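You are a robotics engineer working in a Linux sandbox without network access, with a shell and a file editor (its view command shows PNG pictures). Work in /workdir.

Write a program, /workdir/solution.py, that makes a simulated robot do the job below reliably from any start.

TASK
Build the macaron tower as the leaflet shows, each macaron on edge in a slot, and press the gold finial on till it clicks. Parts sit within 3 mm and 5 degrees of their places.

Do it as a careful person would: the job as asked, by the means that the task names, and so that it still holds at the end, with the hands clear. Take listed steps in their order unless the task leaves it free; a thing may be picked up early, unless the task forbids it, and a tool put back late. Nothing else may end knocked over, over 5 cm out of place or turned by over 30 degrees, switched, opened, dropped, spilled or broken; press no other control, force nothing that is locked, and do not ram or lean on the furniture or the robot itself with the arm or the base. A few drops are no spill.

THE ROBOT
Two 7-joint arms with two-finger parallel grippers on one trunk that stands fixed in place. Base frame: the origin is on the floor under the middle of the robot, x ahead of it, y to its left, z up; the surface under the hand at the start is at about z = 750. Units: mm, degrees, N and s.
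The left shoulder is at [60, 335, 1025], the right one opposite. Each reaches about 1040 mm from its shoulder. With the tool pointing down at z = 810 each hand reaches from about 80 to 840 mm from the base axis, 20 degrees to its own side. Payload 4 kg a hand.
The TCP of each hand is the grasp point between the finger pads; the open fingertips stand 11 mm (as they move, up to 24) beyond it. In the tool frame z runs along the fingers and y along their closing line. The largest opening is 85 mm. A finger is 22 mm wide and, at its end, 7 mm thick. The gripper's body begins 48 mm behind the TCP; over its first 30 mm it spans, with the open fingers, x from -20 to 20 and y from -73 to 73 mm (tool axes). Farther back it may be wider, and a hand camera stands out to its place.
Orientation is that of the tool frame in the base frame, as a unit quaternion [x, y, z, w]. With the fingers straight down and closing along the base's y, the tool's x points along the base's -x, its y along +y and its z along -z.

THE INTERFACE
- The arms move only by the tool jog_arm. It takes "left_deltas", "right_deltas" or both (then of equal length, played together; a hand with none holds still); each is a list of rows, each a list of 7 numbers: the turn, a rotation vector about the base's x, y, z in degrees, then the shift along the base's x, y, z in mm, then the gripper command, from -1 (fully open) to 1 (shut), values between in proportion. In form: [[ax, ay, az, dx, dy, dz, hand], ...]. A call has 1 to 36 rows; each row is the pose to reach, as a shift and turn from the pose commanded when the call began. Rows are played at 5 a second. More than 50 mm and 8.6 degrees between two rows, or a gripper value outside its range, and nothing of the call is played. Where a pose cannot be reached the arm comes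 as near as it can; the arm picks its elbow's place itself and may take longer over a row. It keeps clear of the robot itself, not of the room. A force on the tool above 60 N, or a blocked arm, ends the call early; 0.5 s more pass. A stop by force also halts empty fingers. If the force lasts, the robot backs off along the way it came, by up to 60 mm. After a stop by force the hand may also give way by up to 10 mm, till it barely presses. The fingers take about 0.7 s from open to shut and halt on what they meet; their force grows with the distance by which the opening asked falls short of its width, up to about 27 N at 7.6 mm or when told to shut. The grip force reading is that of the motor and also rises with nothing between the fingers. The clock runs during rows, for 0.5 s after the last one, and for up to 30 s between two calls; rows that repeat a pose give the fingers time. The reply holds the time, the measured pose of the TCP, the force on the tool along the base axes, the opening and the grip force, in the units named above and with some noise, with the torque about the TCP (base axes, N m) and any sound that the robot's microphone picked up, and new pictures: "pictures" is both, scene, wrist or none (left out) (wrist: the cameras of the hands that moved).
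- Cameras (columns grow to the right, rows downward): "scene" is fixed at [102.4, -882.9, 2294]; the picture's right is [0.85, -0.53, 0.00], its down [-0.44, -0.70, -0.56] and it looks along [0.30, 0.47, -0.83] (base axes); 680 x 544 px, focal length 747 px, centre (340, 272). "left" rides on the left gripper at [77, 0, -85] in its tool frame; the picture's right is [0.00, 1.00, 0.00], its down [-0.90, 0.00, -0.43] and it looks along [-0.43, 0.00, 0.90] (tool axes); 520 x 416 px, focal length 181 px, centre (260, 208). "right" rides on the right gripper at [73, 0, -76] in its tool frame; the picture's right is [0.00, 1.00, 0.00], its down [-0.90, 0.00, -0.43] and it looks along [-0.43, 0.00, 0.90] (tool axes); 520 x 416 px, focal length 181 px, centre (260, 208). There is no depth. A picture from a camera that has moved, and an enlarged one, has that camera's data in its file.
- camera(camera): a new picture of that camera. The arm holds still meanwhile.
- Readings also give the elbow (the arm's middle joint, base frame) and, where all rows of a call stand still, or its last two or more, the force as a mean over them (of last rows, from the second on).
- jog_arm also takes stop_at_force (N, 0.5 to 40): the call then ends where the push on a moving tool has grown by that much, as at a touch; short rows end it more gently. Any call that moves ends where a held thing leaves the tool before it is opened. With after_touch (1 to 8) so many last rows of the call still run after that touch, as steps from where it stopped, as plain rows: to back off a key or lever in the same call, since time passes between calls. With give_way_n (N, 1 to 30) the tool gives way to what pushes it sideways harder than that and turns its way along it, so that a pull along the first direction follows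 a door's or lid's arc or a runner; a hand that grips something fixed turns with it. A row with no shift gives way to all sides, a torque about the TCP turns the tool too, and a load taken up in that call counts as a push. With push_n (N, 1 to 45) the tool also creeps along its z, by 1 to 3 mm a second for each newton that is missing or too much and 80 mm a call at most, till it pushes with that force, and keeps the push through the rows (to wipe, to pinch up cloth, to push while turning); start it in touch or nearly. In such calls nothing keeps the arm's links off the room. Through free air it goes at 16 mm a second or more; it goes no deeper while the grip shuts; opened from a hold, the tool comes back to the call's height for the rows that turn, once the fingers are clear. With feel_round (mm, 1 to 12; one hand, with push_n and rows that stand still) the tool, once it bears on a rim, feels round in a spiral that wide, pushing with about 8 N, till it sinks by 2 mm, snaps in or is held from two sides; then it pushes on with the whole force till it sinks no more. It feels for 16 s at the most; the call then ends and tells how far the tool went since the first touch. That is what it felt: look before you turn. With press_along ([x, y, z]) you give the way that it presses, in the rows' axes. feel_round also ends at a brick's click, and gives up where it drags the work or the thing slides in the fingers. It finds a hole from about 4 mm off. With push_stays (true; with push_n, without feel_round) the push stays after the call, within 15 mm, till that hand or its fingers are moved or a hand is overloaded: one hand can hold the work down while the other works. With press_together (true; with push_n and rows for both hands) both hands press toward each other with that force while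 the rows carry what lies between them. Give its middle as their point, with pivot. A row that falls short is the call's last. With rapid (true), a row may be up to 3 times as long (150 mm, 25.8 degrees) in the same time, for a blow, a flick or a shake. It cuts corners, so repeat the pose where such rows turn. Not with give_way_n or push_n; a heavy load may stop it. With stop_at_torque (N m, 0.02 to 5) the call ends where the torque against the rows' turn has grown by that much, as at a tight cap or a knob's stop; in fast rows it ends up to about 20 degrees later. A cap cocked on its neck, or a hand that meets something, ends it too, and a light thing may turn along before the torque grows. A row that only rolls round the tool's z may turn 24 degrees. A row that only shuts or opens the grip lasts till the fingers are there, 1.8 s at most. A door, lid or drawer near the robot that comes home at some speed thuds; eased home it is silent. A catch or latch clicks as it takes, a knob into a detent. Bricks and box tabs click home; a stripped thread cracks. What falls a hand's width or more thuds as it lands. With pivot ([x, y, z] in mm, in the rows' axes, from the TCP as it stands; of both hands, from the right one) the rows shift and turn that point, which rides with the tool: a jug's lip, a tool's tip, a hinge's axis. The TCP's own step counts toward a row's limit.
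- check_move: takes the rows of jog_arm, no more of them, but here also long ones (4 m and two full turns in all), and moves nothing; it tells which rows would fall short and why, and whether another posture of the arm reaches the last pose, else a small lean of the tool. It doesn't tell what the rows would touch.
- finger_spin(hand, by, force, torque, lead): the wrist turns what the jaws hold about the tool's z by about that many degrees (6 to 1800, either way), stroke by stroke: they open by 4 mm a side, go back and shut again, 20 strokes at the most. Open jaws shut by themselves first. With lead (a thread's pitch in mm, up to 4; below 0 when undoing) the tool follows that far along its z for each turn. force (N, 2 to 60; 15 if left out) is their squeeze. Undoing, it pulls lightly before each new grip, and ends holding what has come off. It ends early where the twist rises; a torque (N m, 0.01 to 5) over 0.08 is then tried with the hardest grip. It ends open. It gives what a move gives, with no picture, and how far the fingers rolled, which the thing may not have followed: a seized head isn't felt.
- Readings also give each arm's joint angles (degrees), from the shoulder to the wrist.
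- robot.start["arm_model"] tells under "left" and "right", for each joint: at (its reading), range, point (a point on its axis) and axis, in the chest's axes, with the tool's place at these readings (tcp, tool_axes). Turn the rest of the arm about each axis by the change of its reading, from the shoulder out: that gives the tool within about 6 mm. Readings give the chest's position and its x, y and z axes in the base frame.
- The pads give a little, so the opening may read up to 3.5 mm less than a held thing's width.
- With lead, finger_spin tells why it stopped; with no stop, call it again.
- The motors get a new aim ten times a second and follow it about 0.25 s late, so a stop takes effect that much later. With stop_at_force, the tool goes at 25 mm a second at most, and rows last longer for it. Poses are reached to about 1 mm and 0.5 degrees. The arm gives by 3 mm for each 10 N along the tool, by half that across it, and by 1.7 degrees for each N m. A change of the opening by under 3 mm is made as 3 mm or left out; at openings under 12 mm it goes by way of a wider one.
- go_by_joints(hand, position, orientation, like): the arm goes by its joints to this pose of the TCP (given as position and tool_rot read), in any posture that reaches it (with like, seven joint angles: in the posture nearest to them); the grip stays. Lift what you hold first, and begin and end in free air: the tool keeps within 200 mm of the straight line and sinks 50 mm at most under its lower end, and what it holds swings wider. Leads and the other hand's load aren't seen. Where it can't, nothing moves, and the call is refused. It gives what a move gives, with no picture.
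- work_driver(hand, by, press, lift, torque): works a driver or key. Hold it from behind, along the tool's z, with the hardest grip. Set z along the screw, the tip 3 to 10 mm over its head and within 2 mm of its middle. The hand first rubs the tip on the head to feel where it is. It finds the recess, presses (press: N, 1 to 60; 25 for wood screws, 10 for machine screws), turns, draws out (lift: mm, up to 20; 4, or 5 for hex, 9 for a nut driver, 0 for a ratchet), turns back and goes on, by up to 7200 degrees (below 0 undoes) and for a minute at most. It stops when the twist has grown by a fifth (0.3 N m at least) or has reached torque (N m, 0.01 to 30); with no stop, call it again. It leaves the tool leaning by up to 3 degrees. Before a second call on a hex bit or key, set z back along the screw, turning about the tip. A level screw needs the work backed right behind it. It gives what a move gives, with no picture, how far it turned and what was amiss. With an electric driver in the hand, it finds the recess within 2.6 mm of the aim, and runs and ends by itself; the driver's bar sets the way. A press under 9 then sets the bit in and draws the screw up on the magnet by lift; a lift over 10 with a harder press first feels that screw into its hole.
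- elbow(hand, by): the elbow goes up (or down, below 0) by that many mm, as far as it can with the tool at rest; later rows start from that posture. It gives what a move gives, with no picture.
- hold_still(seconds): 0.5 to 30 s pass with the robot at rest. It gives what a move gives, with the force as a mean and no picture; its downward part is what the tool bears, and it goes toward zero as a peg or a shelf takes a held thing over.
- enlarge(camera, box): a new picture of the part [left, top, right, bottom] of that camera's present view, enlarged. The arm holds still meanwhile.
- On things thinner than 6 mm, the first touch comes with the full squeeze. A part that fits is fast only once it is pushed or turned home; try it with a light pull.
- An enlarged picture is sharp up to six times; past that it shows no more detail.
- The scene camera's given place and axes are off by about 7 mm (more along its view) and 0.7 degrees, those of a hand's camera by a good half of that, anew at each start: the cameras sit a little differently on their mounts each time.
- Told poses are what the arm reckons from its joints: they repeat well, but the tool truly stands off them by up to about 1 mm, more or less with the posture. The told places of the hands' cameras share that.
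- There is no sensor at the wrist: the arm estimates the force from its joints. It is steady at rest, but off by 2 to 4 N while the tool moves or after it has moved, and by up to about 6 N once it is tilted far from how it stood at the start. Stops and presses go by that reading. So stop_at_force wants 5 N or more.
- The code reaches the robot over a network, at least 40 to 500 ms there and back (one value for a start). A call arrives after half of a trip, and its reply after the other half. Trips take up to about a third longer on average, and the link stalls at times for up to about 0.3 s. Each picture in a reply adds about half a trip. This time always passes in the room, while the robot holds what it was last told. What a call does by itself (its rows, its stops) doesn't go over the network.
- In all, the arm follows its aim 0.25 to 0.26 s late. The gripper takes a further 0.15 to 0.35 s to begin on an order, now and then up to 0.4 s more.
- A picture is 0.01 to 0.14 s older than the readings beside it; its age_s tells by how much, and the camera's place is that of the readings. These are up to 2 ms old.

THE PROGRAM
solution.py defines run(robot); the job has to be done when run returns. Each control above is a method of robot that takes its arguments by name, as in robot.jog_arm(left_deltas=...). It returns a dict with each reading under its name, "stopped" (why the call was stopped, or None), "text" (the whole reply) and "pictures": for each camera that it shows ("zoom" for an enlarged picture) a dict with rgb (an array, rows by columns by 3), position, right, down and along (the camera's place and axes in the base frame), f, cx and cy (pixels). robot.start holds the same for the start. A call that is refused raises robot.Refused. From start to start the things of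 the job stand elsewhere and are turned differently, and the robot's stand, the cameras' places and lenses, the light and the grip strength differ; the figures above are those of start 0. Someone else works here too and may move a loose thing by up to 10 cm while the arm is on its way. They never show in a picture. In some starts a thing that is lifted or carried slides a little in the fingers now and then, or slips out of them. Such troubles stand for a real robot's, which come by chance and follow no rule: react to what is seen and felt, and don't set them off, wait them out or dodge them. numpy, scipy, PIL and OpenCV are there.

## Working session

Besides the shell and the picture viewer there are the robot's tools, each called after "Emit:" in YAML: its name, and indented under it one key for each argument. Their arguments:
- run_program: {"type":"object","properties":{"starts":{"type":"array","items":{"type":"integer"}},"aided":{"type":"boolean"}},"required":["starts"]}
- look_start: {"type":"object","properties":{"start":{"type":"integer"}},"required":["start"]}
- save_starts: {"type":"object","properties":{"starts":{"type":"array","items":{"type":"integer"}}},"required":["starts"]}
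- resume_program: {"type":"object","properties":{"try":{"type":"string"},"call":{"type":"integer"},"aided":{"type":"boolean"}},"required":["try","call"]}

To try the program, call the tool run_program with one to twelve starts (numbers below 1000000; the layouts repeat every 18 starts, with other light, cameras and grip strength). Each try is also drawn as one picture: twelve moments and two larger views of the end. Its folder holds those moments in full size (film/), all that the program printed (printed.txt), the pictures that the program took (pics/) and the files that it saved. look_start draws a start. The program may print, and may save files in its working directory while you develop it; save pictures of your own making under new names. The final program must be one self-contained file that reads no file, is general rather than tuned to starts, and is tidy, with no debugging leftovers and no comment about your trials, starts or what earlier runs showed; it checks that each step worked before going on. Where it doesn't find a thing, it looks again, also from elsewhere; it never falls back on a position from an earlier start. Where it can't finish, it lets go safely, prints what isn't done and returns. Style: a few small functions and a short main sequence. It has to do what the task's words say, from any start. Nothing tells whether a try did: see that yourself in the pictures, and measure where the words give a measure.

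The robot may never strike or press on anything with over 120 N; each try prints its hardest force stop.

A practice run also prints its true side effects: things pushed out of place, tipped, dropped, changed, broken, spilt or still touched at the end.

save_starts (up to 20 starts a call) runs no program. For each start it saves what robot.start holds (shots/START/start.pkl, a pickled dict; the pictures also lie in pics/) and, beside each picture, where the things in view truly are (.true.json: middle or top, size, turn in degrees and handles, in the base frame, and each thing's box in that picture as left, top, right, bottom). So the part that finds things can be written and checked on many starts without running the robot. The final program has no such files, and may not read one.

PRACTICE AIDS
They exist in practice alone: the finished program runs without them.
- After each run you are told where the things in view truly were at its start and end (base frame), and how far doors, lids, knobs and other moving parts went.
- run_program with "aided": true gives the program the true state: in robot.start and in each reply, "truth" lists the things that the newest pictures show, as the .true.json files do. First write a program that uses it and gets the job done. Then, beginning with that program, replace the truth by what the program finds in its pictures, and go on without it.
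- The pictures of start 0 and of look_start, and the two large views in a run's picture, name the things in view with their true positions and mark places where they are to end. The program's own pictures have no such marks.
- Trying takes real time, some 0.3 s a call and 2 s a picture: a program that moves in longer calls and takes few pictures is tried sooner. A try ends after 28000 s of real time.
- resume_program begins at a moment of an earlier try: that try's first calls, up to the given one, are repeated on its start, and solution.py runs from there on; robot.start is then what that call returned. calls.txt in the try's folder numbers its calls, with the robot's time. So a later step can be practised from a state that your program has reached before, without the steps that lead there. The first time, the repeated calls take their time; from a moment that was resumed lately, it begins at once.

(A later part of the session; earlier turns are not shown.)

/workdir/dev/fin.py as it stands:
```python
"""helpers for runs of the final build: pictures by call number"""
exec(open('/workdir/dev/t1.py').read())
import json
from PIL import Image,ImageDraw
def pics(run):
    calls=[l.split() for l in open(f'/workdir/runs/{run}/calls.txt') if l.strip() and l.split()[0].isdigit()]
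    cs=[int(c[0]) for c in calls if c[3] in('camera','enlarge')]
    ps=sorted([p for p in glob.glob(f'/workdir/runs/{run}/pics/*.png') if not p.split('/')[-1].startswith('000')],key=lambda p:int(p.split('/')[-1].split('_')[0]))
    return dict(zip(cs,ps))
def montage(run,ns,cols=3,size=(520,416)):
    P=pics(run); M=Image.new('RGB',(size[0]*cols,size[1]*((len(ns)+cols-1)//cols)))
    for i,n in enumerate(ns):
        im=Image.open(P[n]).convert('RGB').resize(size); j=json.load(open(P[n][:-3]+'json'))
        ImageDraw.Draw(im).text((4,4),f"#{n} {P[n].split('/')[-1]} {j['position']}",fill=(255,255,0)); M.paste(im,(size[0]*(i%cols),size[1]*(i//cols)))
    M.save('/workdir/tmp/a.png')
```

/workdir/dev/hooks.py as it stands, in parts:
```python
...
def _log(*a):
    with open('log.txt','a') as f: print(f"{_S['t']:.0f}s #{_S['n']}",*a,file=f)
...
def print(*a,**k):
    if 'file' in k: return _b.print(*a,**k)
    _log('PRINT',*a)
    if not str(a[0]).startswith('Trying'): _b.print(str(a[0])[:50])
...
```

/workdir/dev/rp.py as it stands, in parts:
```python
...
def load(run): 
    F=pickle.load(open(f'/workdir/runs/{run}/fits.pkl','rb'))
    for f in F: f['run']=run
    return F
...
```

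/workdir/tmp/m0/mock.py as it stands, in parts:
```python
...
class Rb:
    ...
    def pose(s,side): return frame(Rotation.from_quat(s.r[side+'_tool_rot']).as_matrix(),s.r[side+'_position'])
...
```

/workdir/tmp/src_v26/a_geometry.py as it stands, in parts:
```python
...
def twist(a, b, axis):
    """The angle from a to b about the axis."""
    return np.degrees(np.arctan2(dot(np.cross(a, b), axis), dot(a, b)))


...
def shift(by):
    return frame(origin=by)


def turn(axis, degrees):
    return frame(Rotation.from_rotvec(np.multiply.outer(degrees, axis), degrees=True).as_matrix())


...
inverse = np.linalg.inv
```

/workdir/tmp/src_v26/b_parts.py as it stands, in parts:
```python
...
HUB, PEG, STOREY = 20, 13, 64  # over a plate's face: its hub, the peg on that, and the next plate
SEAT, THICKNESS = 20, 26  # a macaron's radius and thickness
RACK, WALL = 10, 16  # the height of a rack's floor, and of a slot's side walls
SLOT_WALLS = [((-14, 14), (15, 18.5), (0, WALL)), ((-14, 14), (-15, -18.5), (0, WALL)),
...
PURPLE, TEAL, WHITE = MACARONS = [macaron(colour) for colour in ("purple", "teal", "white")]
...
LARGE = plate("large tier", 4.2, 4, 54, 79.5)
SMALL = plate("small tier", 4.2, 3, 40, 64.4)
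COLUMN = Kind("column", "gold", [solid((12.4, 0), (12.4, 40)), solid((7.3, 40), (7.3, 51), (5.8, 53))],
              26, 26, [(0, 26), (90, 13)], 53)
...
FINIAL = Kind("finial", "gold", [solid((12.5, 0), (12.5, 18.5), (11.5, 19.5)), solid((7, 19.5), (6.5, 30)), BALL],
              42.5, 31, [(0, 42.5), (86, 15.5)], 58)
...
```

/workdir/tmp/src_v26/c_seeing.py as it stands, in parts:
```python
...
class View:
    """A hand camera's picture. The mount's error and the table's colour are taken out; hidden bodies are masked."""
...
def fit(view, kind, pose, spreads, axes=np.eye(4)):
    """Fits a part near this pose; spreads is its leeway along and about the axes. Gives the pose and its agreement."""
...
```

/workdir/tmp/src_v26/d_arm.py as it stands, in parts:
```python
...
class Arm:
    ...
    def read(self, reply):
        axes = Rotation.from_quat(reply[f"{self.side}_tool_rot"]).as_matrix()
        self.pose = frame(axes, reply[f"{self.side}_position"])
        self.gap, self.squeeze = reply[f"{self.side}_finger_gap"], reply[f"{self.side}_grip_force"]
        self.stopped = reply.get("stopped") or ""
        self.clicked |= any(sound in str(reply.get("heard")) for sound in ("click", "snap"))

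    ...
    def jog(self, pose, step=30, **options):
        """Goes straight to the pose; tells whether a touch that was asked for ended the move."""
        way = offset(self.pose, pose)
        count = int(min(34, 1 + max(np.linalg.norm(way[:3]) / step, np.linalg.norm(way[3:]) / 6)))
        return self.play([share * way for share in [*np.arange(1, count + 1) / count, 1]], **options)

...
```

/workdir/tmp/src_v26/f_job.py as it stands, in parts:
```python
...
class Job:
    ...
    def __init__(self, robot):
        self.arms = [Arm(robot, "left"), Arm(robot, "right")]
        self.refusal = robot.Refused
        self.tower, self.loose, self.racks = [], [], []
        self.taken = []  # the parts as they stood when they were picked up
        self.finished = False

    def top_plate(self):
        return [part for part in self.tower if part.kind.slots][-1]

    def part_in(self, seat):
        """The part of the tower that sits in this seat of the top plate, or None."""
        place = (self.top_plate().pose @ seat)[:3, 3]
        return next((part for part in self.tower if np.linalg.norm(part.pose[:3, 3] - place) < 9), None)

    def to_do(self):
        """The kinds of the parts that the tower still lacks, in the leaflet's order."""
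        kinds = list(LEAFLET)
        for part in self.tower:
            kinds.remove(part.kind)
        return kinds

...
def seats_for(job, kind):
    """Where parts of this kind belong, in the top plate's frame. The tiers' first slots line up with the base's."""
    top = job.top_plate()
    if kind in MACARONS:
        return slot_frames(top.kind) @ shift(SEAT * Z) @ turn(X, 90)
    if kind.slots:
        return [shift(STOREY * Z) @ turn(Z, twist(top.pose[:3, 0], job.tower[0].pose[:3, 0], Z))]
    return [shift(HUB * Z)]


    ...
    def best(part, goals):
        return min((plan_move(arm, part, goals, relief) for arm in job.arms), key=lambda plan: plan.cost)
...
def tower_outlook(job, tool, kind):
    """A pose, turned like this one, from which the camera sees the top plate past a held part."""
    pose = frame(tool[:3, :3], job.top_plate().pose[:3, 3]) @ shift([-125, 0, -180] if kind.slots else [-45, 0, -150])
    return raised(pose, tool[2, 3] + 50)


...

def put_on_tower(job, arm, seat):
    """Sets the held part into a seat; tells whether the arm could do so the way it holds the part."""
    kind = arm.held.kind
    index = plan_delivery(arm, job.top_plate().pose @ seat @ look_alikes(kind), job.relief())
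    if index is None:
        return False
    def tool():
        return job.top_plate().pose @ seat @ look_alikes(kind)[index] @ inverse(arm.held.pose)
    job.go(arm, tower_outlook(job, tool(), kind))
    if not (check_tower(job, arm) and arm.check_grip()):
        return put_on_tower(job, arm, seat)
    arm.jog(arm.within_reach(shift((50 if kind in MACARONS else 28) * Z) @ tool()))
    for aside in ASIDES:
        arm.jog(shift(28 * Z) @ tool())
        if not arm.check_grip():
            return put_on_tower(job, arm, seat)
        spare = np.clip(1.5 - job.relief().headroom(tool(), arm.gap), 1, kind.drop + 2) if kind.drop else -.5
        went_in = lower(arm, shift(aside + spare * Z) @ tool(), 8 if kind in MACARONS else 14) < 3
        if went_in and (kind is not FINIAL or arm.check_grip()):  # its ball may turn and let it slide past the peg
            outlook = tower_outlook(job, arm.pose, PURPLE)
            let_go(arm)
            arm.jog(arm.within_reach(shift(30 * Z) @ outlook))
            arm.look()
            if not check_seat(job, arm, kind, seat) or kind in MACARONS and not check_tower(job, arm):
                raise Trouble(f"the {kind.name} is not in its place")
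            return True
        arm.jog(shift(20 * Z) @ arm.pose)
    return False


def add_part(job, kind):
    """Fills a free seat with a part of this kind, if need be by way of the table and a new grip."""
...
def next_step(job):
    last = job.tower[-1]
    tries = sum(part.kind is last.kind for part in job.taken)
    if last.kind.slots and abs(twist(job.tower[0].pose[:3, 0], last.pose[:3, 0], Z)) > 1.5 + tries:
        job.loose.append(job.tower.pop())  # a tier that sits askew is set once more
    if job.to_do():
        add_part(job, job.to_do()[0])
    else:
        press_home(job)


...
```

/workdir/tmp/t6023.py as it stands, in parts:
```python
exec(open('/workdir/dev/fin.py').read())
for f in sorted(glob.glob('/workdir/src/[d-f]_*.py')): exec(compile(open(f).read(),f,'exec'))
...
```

View /workdir/tmp/b.png

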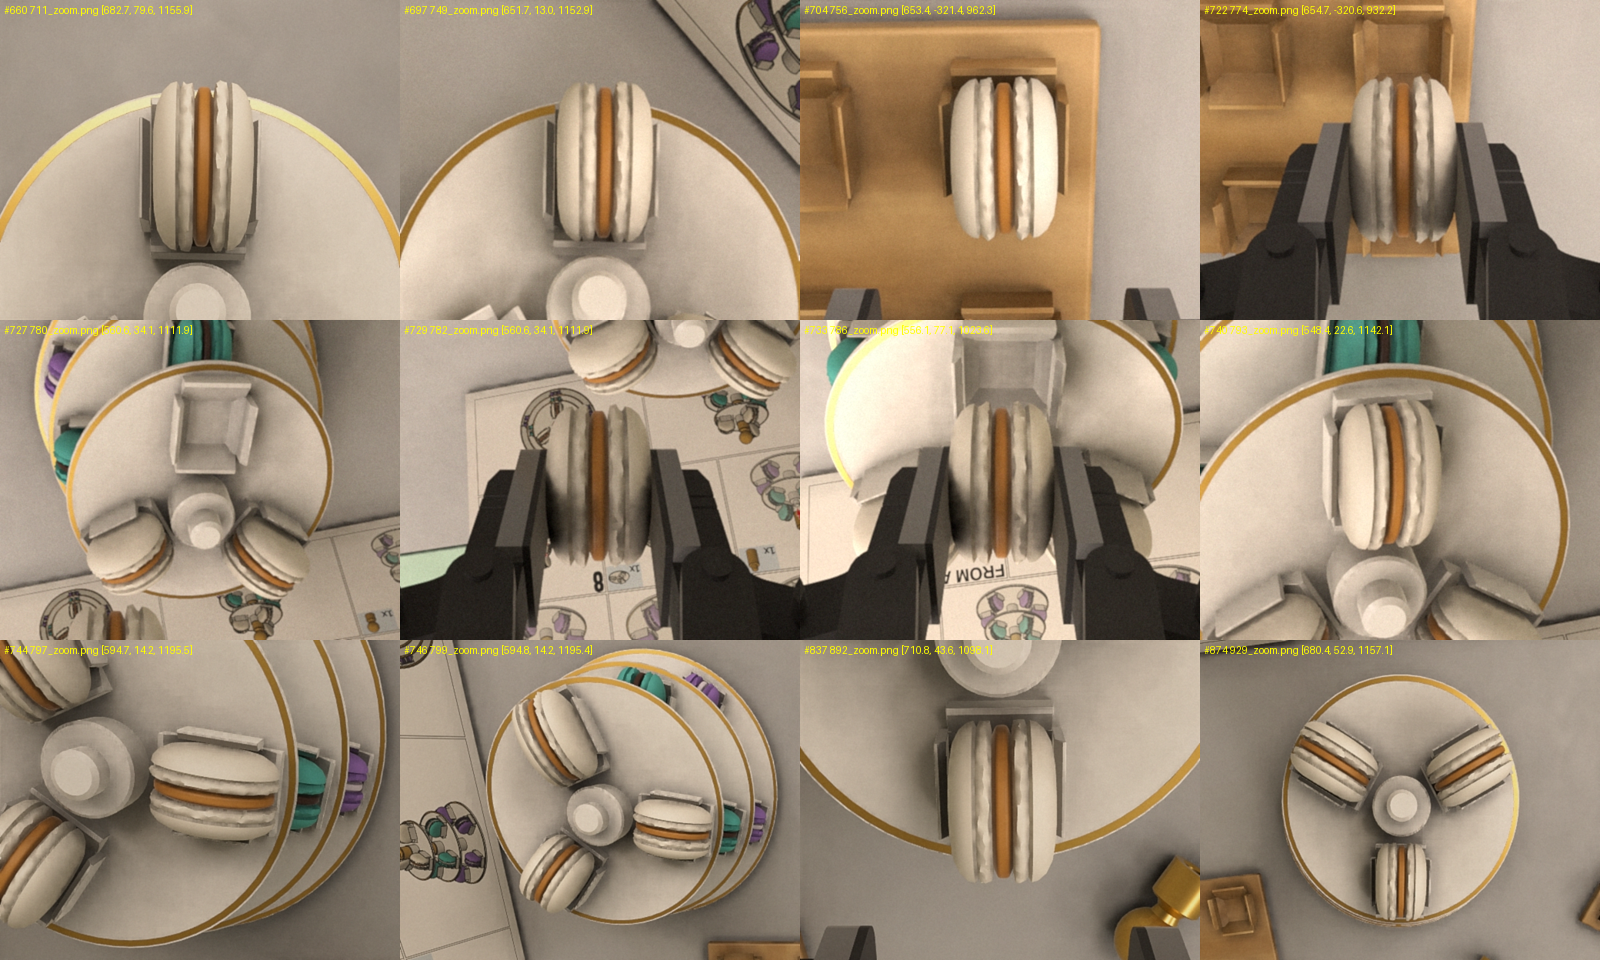

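View /workdir/tmp/a.png

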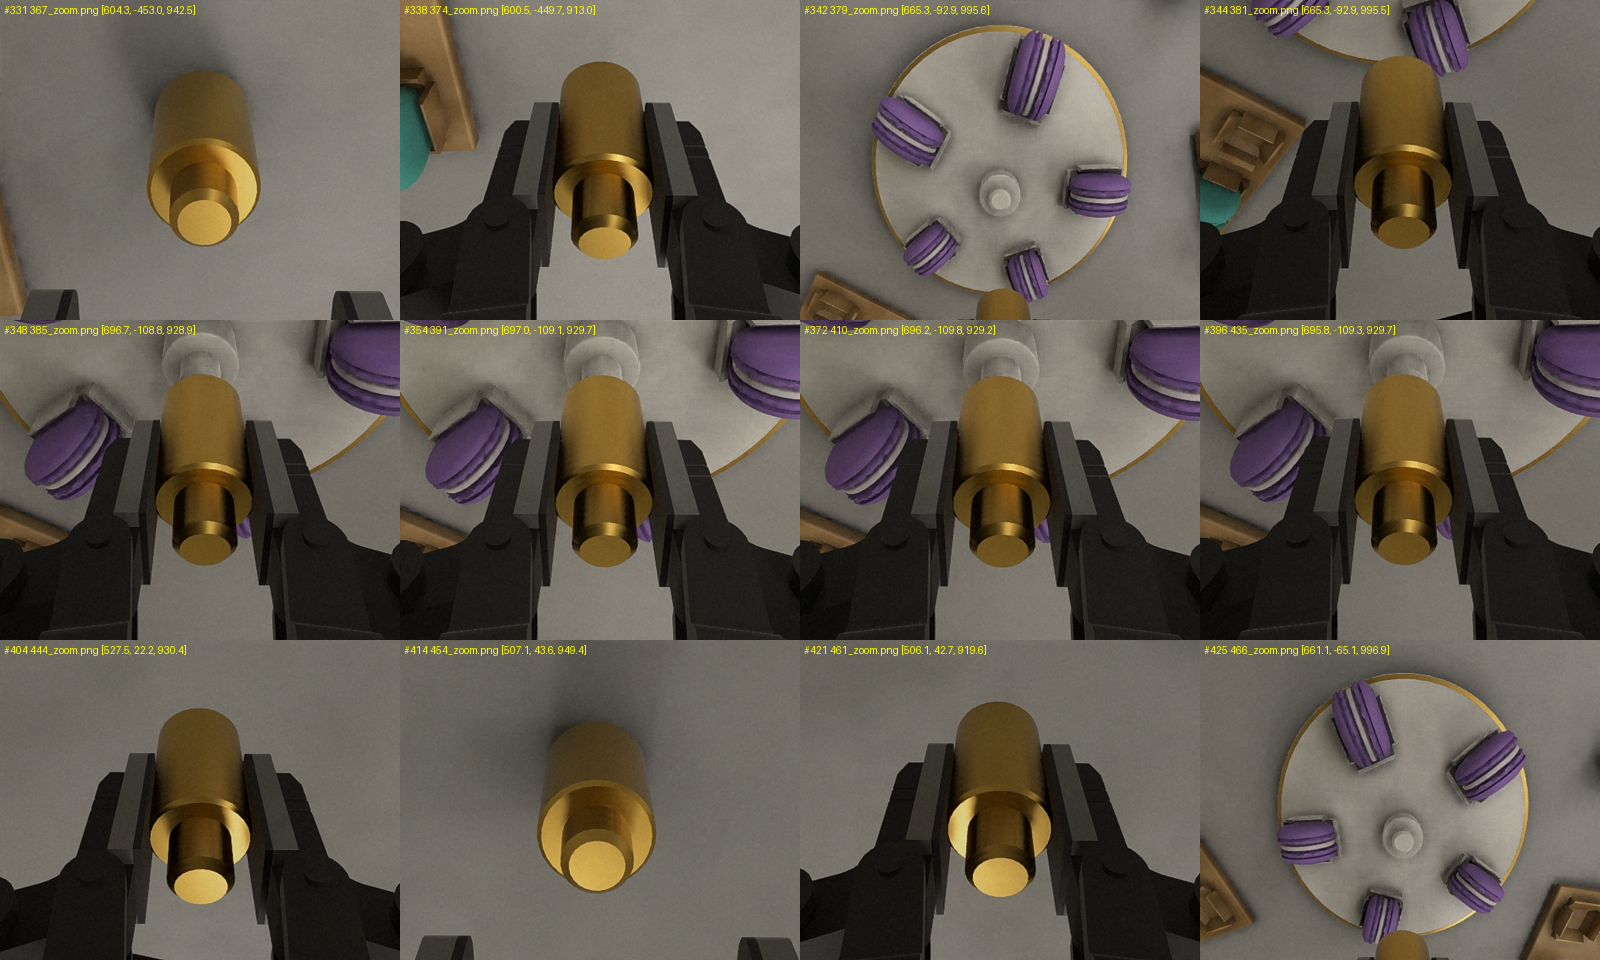

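```bash
cd /workdir && cat > tmp/t10064.py <<'E'
exec(open('/workdir/dev/fin.py').read())
from dataclasses import replace
P=pics('048_start10064')
def V(n):
    j=json.load(open(P[n][:-3]+'json')); rgb=np.array(Image.open(P[n]).convert('RGB'))
    w=np.array(Image.open(P[max(k for k in P if k<=n and 'zoom' not in P[k])]).convert('RGB')); grey=np.float32(np.median(w[:200].reshape(-1,3),0))
    return View(dict(j,rgb=rgb),np.eye(4),grey,[]),rgb,P[max(k for k in P if k<=n and 'zoom' not in P[k])].split('_')[-1]
ims=[]
for n,held in((618,(0,0,0)),(647,(0,0,0)),(662,(0,0,1)),(684,(0,0,1)),(699,(0,1,1)),(727,(0,1,1)),(746,(1,1,1)),(859,(0,1,1)),(874,(1,1,1))):
    v,rgb,side=V(n); best=None
    for hs in {held,(held[0],held[2],held[1])}:
        k=replace(SMALL,slots=[WHITE if h else None for h in hs])
        for y in(164,168,172):
            T,s=fit(v,k,shift([691,48,892])@turn(Z,y),(10,10,3,.1,.1,15))
            if best is None or s>best[0]: best=(s,T,k)
    s,T,k=best; print(n,side,round(s,2),T[:3,3],'yaw',round(twist(X,T[:3,0],Z),1),'cam',v.pose[:3,3].round(),'along',v.pose[:3,2])
E
python3 tmp/t10064.py; cat dev/yaw.py | head -20
```

```text
618 right.png 0.89 [689.89  47.49 886.43] yaw 166.8 cam [ 621.   34. 1129.] along [ 0.    0.01 -1.  ]
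647 left.png 0.86 [689.79  47.71 896.12] yaw 166.4 cam [ 683.   78. 1125.] along [-0.06  0.17 -0.98]
662 left.png 0.88 [689.74  47.76 895.94] yaw 166.0 cam [ 683.   80. 1156.] along [-0.06  0.16 -0.99]
684 right.png 0.88 [689.9   45.9  886.51] yaw 166.7 cam [ 656.   11. 1123.] along [-0.07 -0.07 -1.  ]
699 right.png 0.93 [690.09  45.45 886.37] yaw 166.6 cam [ 652.   13. 1153.] along [-0.04 -0.09 -1.  ]
727 right.png 0.77 [696.91  45.95 889.27] yaw 167.2 cam [ 561.   34. 1112.] along [ 0.62 -0.14 -0.77]
746 left.png 0.88 [689.53  46.25 894.94] yaw 170.6 cam [ 595.   14. 1195.] along [-0.    0.43 -0.9 ]
859 left.png 0.88 [689.62  47.57 895.94] yaw 172.6 cam [ 681.   52. 1126.] along [-0.27  0.03 -0.96]
874 left.png 0.91 [689.64  47.29 895.87] yaw 172.5 cam [ 680.   53. 1157.] along [-0.27  0.02 -0.96]
import glob,re,sys
for fn in sorted(sum([glob.glob(f'/workdir/runs/{a}*/log.txt') for a in sys.argv[1:]],[])):
    L=open(fn).read(); B=[float(m.group(1)) for m in re.finditer(r'FIT check_tower.*\] base .* yaw (\S+)',L)]
    if not B: continue
    s=fn.split('/')[3][1:].replace('_start',':')
    for nm,p in(('large',90),('small',120)):
        Y=[float(m.group(2)) for m in re.finditer(r'(FIT check_tower|SEAT) 0\.[6-9]\d.*\] '+nm+r' tier .* yaw (\S+)',L)]
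        Y=[round((y-B[-1]+p/2)%p-p/2) for y in Y]; s+=' '+nm[0]+':'+','.join(str(y) for i,y in enumerate(Y) if i==0 or y!=Y[i-1])
    print(s,end=' | ')
```

```bash
cd /workdir && cat >> tmp/t10064.py <<'E'
print()
for n in(648,652,659,685,689,696,703,721,726,732,739):
    j=json.load(open(P[n][:-3]+'json')); y=np.array(j['right']); d=np.array(j['down']); a=np.array(j['along'])
    x=-.9*d-.43*a; z=-.43*d+.9*a; off=(77,85) if 'left' in P[n] else (73,76); tcp=np.array(j['position'])-off[0]*x+off[1]*z
    print(n,P[n].split('_')[-1],'tcp',tcp.round(1),'tip',(tcp+23*z).round(1),'head',round(twist(X,x*[1,1,0],Z)),'lean',round(np.degrees(np.arccos(-z[2]/np.linalg.norm(z)))),'y',y)
E
python3 tmp/t10064.py | tail -11; python3 dev/yaw.py 038 039 040 041 044 | fold -w 230
```

```text
648 left.png tcp [ 667.   127.3 1023.1] tip [ 668.7  121.6 1001. ] head -72 lean 15 y [-0.95 -0.3   0.  ]
652 left.png tcp [699.9  15.2 959.2] tip [701.5   9.3 937.1] head -73 lean 16 y [-0.96 -0.29  0.01]
659 left.png tcp [ 666.9  127.5 1053.4] tip [ 668.6  121.4 1031.4] head -73 lean 16 y [-0.96 -0.29  0.01]
685 right.png tcp [ 626.6  -20.4 1027.1] tip [ 632.1  -14.8 1005.5] head 46 lean 20 y [ 0.72 -0.69  0.  ]
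689 right.png tcp [715.5  73.5 973.2] tip [721.   78.7 951.6] head 47 lean 19 y [ 0.73 -0.68  0.02]
696 right.png tcp [ 625.3  -19.7 1056.7] tip [ 631.3  -14.3 1035.2] head 48 lean 21 y [ 0.73 -0.68  0.03]
703 right.png tcp [ 592.5 -281.3  886.6] tip [ 592.5 -281.2  863.6] head -33 lean 0 y [-0.55 -0.84 -0.  ]
721 right.png tcp [ 592.8 -281.4  857. ] tip [ 592.7 -281.4  834.1] head -32 lean 0 y [-0.54 -0.84  0.  ]
726 right.png tcp [ 647.6   14.5 1056.2] tip [ 653.1   13.4 1034. ] head 167 lean 14 y [0.23 0.97 0.01]
732 right.png tcp [642.9  57.4 967.5] tip [648.3  56.3 945.3] head 167 lean 14 y [0.23 0.97 0.01]
739 right.png tcp [ 635.2    3.7 1086.2] tip [ 640.7    2.8 1064. ] head 167 lean 14 y [0.22 0.97 0.02]
38:74 l:0 s:1,2,3,2 | 38:76 l:0,-1,0,-1,0 s:0,-1,0 | 38:77 l:0,1,0,1 s:1,0 | 38:78 l:0 s:2 | 38:79 l:0 s:0,-1,-2 | 38:80 l:1,0,1,0,-1 s:0,1 | 38:81 l:1 s:1,0,-1 | 38:82 l:0,-1,0 s:1,2 | 38:83 l:0,1,2 s:1,2,3 | 38:84 l:0,-1,0 s:1,0
 | 38:85 l:0,1,0,1 s:0,-1,0,-1,-2,-1 | 38:86 l:0,-1,0 s:0,-1 | 39:87 l:0,-1,0 s:1,0 | 39:88 l:0,1 s:0,1,0 | 39:89 l:0,-1 s:1,0 | 39:90 l:-2,-1,-2,-1 s:1 | 39:91 l:0 s:-1,-2 | 39:92 l:0,1 s:1,2,1,0 | 39:93 l:0,-1,0 s:0,1 | 39:94 l:
1,2,1,2 s:0 | 39:95 l:1,2 s:1 | 39:96 l:0 s:0,1,0,2,1 | 39:97 l:0,-1 s:0,1,0 | 39:98 l:1 s:0,2 | 40:62 l:2,1,0 s:0,1,0,1 | 40:78 l:0 s:1 | 40:89 l:0,-1,-2,-1,-2 s:-1,0,-1 | 41:57 l:0,1,0,1 s:0,1 | 41:60 l:0,-1 s:0,-3,-2 | 41:65 l:
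0,-1,0,-3,-4 s:0,-1 | 41:77 l:1 s:1,0,-1,0,-1 | 41:78 l:0,1 s:1,0,1 | 41:85 l:0,-1 s:1,0,1 | 41:91 l:0 s:0,-1 | 41:99 l:0 s:0,1 | 44:6023 l:0,-1 s:0 | 
```

```bash
cd /workdir && python3 - <<'E'
p='/workdir/src/f_job.py'; s=open(p).read()
def sub(a,b):
    global s
    assert s.count(a)==1,a; s=s.replace(a,b)
sub("""        self.finished = False

""","""        self.resets, self.finished = 0, False

""")
sub("""    def part_in(self, seat):
""","""    def skew(self):
        \"\"\"How far the top plate is turned out of line with the base.\"\"\"
        return twist(self.tower[0].pose[:3, 0], self.top_plate().pose[:3, 0], Z)

    def part_in(self, seat):
""")
sub("""        return [shift(STOREY * Z) @ turn(Z, twist(top.pose[:3, 0], job.tower[0].pose[:3, 0], Z))]
""","""        return [shift(STOREY * Z) @ turn(Z, -job.skew())]
""")
sub("""def put_on_tower(job, arm, seat):
""","""def straighten(job, arm):
    \"\"\"Turns the top tier back into line, with the macaron that is held in one of its slots as a handle.\"\"\"
    top, angle = job.top_plate(), np.clip(-job.skew(), -12, 12)
    play = np.degrees(np.copysign(PLAY, angle) / top.kind.slot_radius)
    too_far, in_line = top.pose @ turn(Z, [angle + play, angle]) @ inverse(top.pose)
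    for tool in too_far @ arm.pose, in_line @ arm.pose:
        arm.jog(tool, step=1)
    for part in job.tower[job.tower.index(top):]:
        part.pose = in_line @ part.pose


def put_on_tower(job, arm, seat):
""")
sub("""            outlook = tower_outlook(job, arm.pose, PURPLE)
""","""            if kind in MACARONS and abs(job.skew()) > 2.5:
                straighten(job, arm)
            outlook = tower_outlook(job, arm.pose, PURPLE)
""")
sub("""    last = job.tower[-1]
    tries = sum(part.kind is last.kind for part in job.taken)
    if last.kind.slots and abs(twist(job.tower[0].pose[:3, 0], last.pose[:3, 0], Z)) > 1.5 + tries:
        job.loose.append(job.tower.pop())  # a tier that sits askew is set once more
""","""    last = job.tower[-1].kind
    if abs(job.skew()) > 3.3 and job.resets < 4 and last not in [COLUMN, FINIAL, *job.to_do()]:
        job.loose.append(job.tower.pop())  # a tier that sits askew, or else its last macaron, is set once more
        job.resets += 1
""")
open(p,'w').write(s)
p='/workdir/src/b_parts.py'; s=open(p).read()
sub("""RACK, WALL = 10, 16  #""","""PLAY = 2  # how far it can shift to either side in a slot
RACK, WALL = 10, 16  #""")
open(p,'w').write(s)
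E
cat > tmp/skew.py <<'E'

# test: tiers are set 8 degrees askew; the large one is straightened by its first macaron, the small one by a re-set last one
_seats=seats_for
def seats_for(job,kind):
    r=_seats(job,kind)
    return [r[0]@turn(Z,(8 if kind is LARGE else -7)*(1 if job.tower[0].pose[1,3]>0 else -1))] if kind.slots else r
_str=straighten
def straighten(job,arm):
    if job.top_plate().kind is SMALL and not job.resets: return
    _log('STRAIGHTEN',round(job.skew(),1)); _str(job,arm)
_next=next_step
def next_step(job):
    _log('SKEW',job.tower[-1].kind.name,round(job.skew(),1),job.resets)
    if job.tower[-1].kind.slots: return add_part(job,job.to_do()[0])
    _next(job)
E
dev/build.sh && timeout 400 dev/mockall.sh 2>&1 | awk '{t+=$7; n++} END{print n" layouts, troubles "t}'; dev/build.sh tmp/skew.py
```

```text
1287 solution.py
18 layouts, troubles 0
1302 solution.py
```

Emit:
run_program:
  starts: [2,7,9,16]
  aided: true

```text
start 2: the program ran to its end; ended at 1046 s after 836 calls; force stops 0; side effects: none; picture: runs/049_start2/film.png
truly, at the start (base frame, mm): tower base middle [690.0, 49.0, 773.0], turned -176.0 degrees; tower column middle [523.0, 388.0, 776.0], turned 75.0 degrees; large tier middle [833.0, 389.0, 768.0], turned 18.0 degrees; tower column middle [402.0, -264.0, 776.0], turned -7.0 degrees; small tier middle [854.0, -261.0, 768.0], turned 154.0 degrees; purple macaron middle [553.0, 318.0, 780.0], turned 0.0 degrees; purple macaron middle [557.0, -190.0, 780.0], turned -33.0 degrees; purple macaron middle [627.0, 202.0, 780.0], turned 0.0 degrees; purple macaron middle [650.0, -181.0, 780.0], turned -33.0 degrees; purple macaron middle [553.0, 202.0, 780.0], turned 0.0 degrees; teal macaron middle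 [619.0, -229.0, 780.0], turned -33.0 degrees; teal macaron middle [553.0, 260.0, 780.0], turned 0.0 degrees; teal macaron middle [627.0, 318.0, 780.0], turned 0.0 degrees; teal macaron middle [525.0, -238.0, 780.0], turned -33.0 degrees; white macaron middle [588.0, -141.0, 780.0], turned -33.0 degrees; white macaron middle [627.0, 260.0, 780.0], turned 0.0 degrees
truly, at the end (base frame, mm): tower base middle [690.0, 49.0, 773.0], turned -176.0 degrees; large tier middle [690.0, 48.0, 842.0], turned -16.0 degrees; small tier middle [691.0, 47.0, 906.0], turned 136.0 degrees; purple macaron middle [624.0, 66.0, 784.0], turned -14.0 degrees; teal macaron middle [640.0, 62.0, 848.0], turned -16.0 degrees; white macaron middle [653.0, 57.0, 912.0], turned -14.0 degrees; white macaron middle [701.0, 10.0, 912.0], turned -73.0 degrees; white macaron middle [718.0, 75.0, 912.0], turned 46.0 degrees; tower finial middle [691.0, 47.0, 941.0], turned -101.0 degrees; macaron rack middle [590.0, 260.0, 763.0], turned -90.0 degrees; macaron rack middle [588.0, -210.0, 763.0], turned -123.0 degrees
The tower is built.

start 7: the program ran to its end; ended at 1115 s after 875 calls; force stops 0; side effects: none; picture: runs/049_start7/film.png
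truly, at the start (base frame, mm): tower base middle [612.0, -49.0, 773.0], turned -89.0 degrees; tower column middle [528.0, 335.0, 776.0], turned -113.0 degrees; large tier middle [801.0, 275.0, 768.0], turned -24.0 degrees; tower column middle [698.0, -550.0, 776.0], turned 13.0 degrees; small tier middle [828.0, -391.0, 768.0], turned -135.0 degrees; purple macaron middle [532.0, 230.0, 780.0], turned -10.0 degrees; purple macaron middle [452.0, -297.0, 780.0], turned 34.0 degrees; purple macaron middle [584.0, 103.0, 780.0], turned -10.0 degrees; purple macaron middle [480.0, -208.0, 780.0], turned 34.0 degrees; purple macaron middle [512.0, 116.0, 780.0], turned -10.0 degrees; teal macaron middle [513.0, -256.0, 780.0], turned 34.0 degrees; teal macaron middle [522.0, 173.0, 780.0], turned -10.0 degrees; teal macaron middle [605.0, 217.0, 780.0], turned -10.0 degrees; teal macaron middle [484.0, -345.0, 780.0], turned 34.0 degrees; white macaron middle [419.0, -249.0, 780.0], turned 34.0 degrees; white macaron middle [595.0, 160.0, 780.0], turned -10.0 degrees
truly, at the end (base frame, mm): tower base middle [612.0, -49.0, 773.0], turned -89.0 degrees; tower column middle [613.0, -49.0, 874.0], turned 143.0 degrees; large tier middle [612.0, -49.0, 842.0], turned -89.0 degrees; tower column middle [613.0, -49.0, 810.0], turned 76.0 degrees; small tier middle [613.0, -49.0, 906.0], turned -91.0 degrees; purple macaron middle [668.0, -88.0, 784.0], turned -35.0 degrees; purple macaron middle [593.0, -115.0, 784.0], turned 74.0 degrees; purple macaron middle [589.0, 16.0, 784.0], turned -71.0 degrees; purple macaron middle [670.0, -6.0, 784.0], turned 37.0 degrees; purple macaron middle [542.0, -50.0, 784.0], turned 1.0 degrees; teal macaron middle [614.0, -103.0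, 848.0], turned 91.0 degrees; teal macaron middle [560.0, -49.0, 848.0], turned 1.0 degrees; teal macaron middle [612.0, 4.0, 848.0], turned -89.0 degrees; teal macaron middle [665.0, -48.0, 848.0], turned 1.0 degrees; white macaron middle [633.0, -16.0, 912.0], turned 59.0 degrees; white macaron middle [633.0, -85.0, 912.0], turned -61.0 degrees
The tower is built.

start 9: the program ran to its end; ended at 1184 s after 852 calls; force stops 0; side effects: none; picture: runs/049_start9/film.png
truly, at the start (base frame, mm): tower base middle [595.0, -15.0, 773.0], turned 88.0 degrees; tower column middle [687.0, 387.0, 776.0], turned -25.0 degrees; large tier middle [865.0, 342.0, 768.0], turned -82.0 degrees; tower column middle [489.0, -381.0, 776.0], turned 93.0 degrees; small tier middle [769.0, -319.0, 768.0], turned 5.0 degrees; purple macaron middle [572.0, 286.0, 780.0], turned 4.0 degrees; purple macaron middle [527.0, -257.0, 780.0], turned -5.0 degrees; purple macaron middle [653.0, 175.0, 780.0], turned 4.0 degrees; purple macaron middle [606.0, -207.0, 780.0], turned -5.0 degrees; purple macaron middle [579.0, 170.0, 780.0], turned 4.0 degrees; teal macaron middle [601.0, -264.0, 780.0], turned -5.0 degrees; teal macaron middle [576.0, 228.0, 780.0], turned 4.0 degrees; teal macaron middle [646.0, 291.0, 780.0], turned 4.0 degrees; teal macaron middle [522.0, -315.0, 780.0], turned -5.0 degrees; white macaron middle [533.0, -200.0, 780.0], turned -5.0 degrees; white macaron middle [649.0, 233.0, 780.0], turned 4.0 degrees
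truly, at the end (base frame, mm): tower base middle [595.0, -15.0, 773.0], turned 88.0 degrees; tower column middle [595.0, -15.0, 810.0], turned -77.0 degrees; large tier middle [595.0, -15.0, 842.0], turned -147.0 degrees; tower column middle [596.0, -15.0, 874.0], turned 53.0 degrees; small tier middle [596.0, -15.0, 906.0], turned 64.0 degrees; purple macaron middle [620.0, 52.0, 784.0], turned -110.0 degrees; purple macaron middle [614.0, -84.0, 784.0], turned 106.0 degrees; purple macaron middle [541.0, 29.0, 784.0], turned -39.0 degrees; purple macaron middle [536.0, -55.0, 784.0], turned 33.0 degrees; purple macaron middle [666.0, -19.0, 784.0], turned -3.0 degrees; teal macaron middle [551.0, -45.0, 848.0], turned 34.0 degrees; teal macaron middle [626.0, -61.0, 848.0], turned -57.0 degrees; teal macaron middle [567.0, 29.0, 848.0], turned -57.0 degrees; teal macaron middle [641.0, 16.0, 848.0], turned 33.0 degrees; white macaron middle [633.0, -33.0, 912.0], turned -26.0 degrees; white macaron middle [594.0, 24.0, 912.0], turned -86.0 degrees
The tower is built.

start 16: the program ran to its end; ended at 1063 s after 934 calls; force stops 0; side effects: none; picture: runs/049_start16/film.png
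truly, at the start (base frame, mm): tower base middle [634.0, 98.0, 773.0], turned -179.0 degrees; tower column middle [549.0, 517.0, 776.0], turned -121.0 degrees; large tier middle [796.0, 486.0, 768.0], turned 113.0 degrees; tower column middle [554.0, -343.0, 776.0], turned -42.0 degrees; small tier middle [787.0, -286.0, 768.0], turned -176.0 degrees; purple macaron middle [504.0, 390.0, 780.0], turned 2.0 degrees; purple macaron middle [577.0, -154.0, 780.0], turned -12.0 degrees; purple macaron middle [583.0, 277.0, 780.0], turned 2.0 degrees; purple macaron middle [661.0, -113.0, 780.0], turned -12.0 degrees; purple macaron middle [509.0, 274.0, 780.0], turned 2.0 degrees; teal macaron middle [649.0, -169.0, 780.0], turned -12.0 degrees; teal macaron middle [507.0, 332.0, 780.0], turned 2.0 degrees; teal macaron middle [578.0, 393.0, 780.0], turned 2.0 degrees; teal macaron middle [565.0, -211.0, 780.0], turned -12.0 degrees; white macaron middle [588.0, -98.0, 780.0], turned -12.0 degrees; white macaron middle [581.0, 335.0, 780.0], turned 2.0 degrees
truly, at the end (base frame, mm): tower base middle [634.0, 98.0, 773.0], turned -179.0 degrees; large tier middle [634.0, 99.0, 842.0], turned 73.0 degrees; small tier middle [635.0, 100.0, 906.0], turned -105.0 degrees; purple macaron middle [701.0, 121.0, 784.0], turned 18.0 degrees; purple macaron middle [568.0, 118.0, 784.0], turned -17.0 degrees; purple macaron middle [633.0, 170.0, 784.0], turned -90.0 degrees; purple macaron middle [594.0, 43.0, 784.0], turned 55.0 degrees; teal macaron middle [584.0, 114.0, 848.0], turned -17.0 degrees; teal macaron middle [650.0, 151.0, 848.0], turned -108.0 degrees; teal macaron middle [617.0, 46.0, 848.0], turned 73.0 degrees; white macaron middle [662.0, 127.0, 912.0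], turned 45.0 degrees; white macaron middle [598.0, 111.0, 912.0], turned -15.0 degrees; white macaron middle [645.0, 62.0, 912.0], turned -78.0 degrees; tower finial middle [635.0, 100.0, 941.0], turned 94.0 degrees; macaron rack middle [544.0, 336.0, 763.0], turned -87.0 degrees
The tower is built.
```

```bash
cd /workdir && cp -r src tmp/src_v27 && cat dev/build.sh && dev/build.sh final && grep -c -E 'truth|pickle|_log' solution.py; wc -l solution.py; awk 'length>120' solution.py | head; grep -E "STRAIGHTEN|SKEW|TROUBLE" runs/049*/log.txt | head -30
```

```text
#!/bin/bash
cd /workdir; cat src/[a-z]_*.py > solution.py
if [ "$1" != final ]; then cat dev/hooks.py $@ >> solution.py; fi
python3 -c "import ast;ast.parse(open('solution.py').read())" && wc -l solution.py
1194 solution.py
0
1194 solution.py
runs/049_start16/log.txt:161s #136 SKEW base 0.0 0
runs/049_start16/log.txt:200s #172 SKEW purple macaron 0.0 0
runs/049_start16/log.txt:249s #215 SKEW purple macaron 0.0 0
runs/049_start16/log.txt:295s #258 SKEW purple macaron 0.0 0
runs/049_start16/log.txt:341s #300 SKEW purple macaron 0.0 0
runs/049_start16/log.txt:388s #343 SKEW purple macaron 0.0 0
runs/049_start16/log.txt:427s #373 SKEW column 0.0 0
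runs/049_start16/log.txt:464s #406 SKEW large tier 8.4 0
runs/049_start16/log.txt:472s #412 TROUBLE the teal macaron is not where it was
runs/049_start16/log.txt:531s #482 SKEW large tier 8.9 0
runs/049_start16/log.txt:576s #519 STRAIGHTEN 8.8
runs/049_start16/log.txt:584s #528 SKEW teal macaron 0.3 0
runs/049_start16/log.txt:634s #571 SKEW teal macaron -0.3 0
runs/049_start16/log.txt:681s #614 SKEW teal macaron 0.0 0
runs/049_start16/log.txt:727s #657 SKEW teal macaron 0.2 0
runs/049_start16/log.txt:766s #686 SKEW column -0.1 0
runs/049_start16/log.txt:804s #717 SKEW small tier -6.2 0
runs/049_start16/log.txt:858s #767 SKEW white macaron -7.4 0
runs/049_start16/log.txt:899s #804 SKEW white macaron -7.3 0
runs/049_start16/log.txt:944s #846 SKEW white macaron -7.7 0
runs/049_start16/log.txt:991s #882 STRAIGHTEN -7.6
runs/049_start16/log.txt:999s #891 SKEW white macaron 1.5 1
runs/049_start16/log.txt:1041s #923 SKEW finial 1.5 1
runs/049_start2/log.txt:152s #124 SKEW base 0.0 0
runs/049_start2/log.txt:196s #161 SKEW purple macaron 0.0 0
runs/049_start2/log.txt:248s #204 SKEW purple macaron 0.0 0
runs/049_start2/log.txt:300s #247 SKEW purple macaron 0.0 0
runs/049_start2/log.txt:350s #289 SKEW purple macaron 0.0 0
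runs/049_start2/log.txt:404s #333 SKEW purple macaron 0.0 0
runs/049_start2/log.txt:445s #364 SKEW column 0.0 0
```

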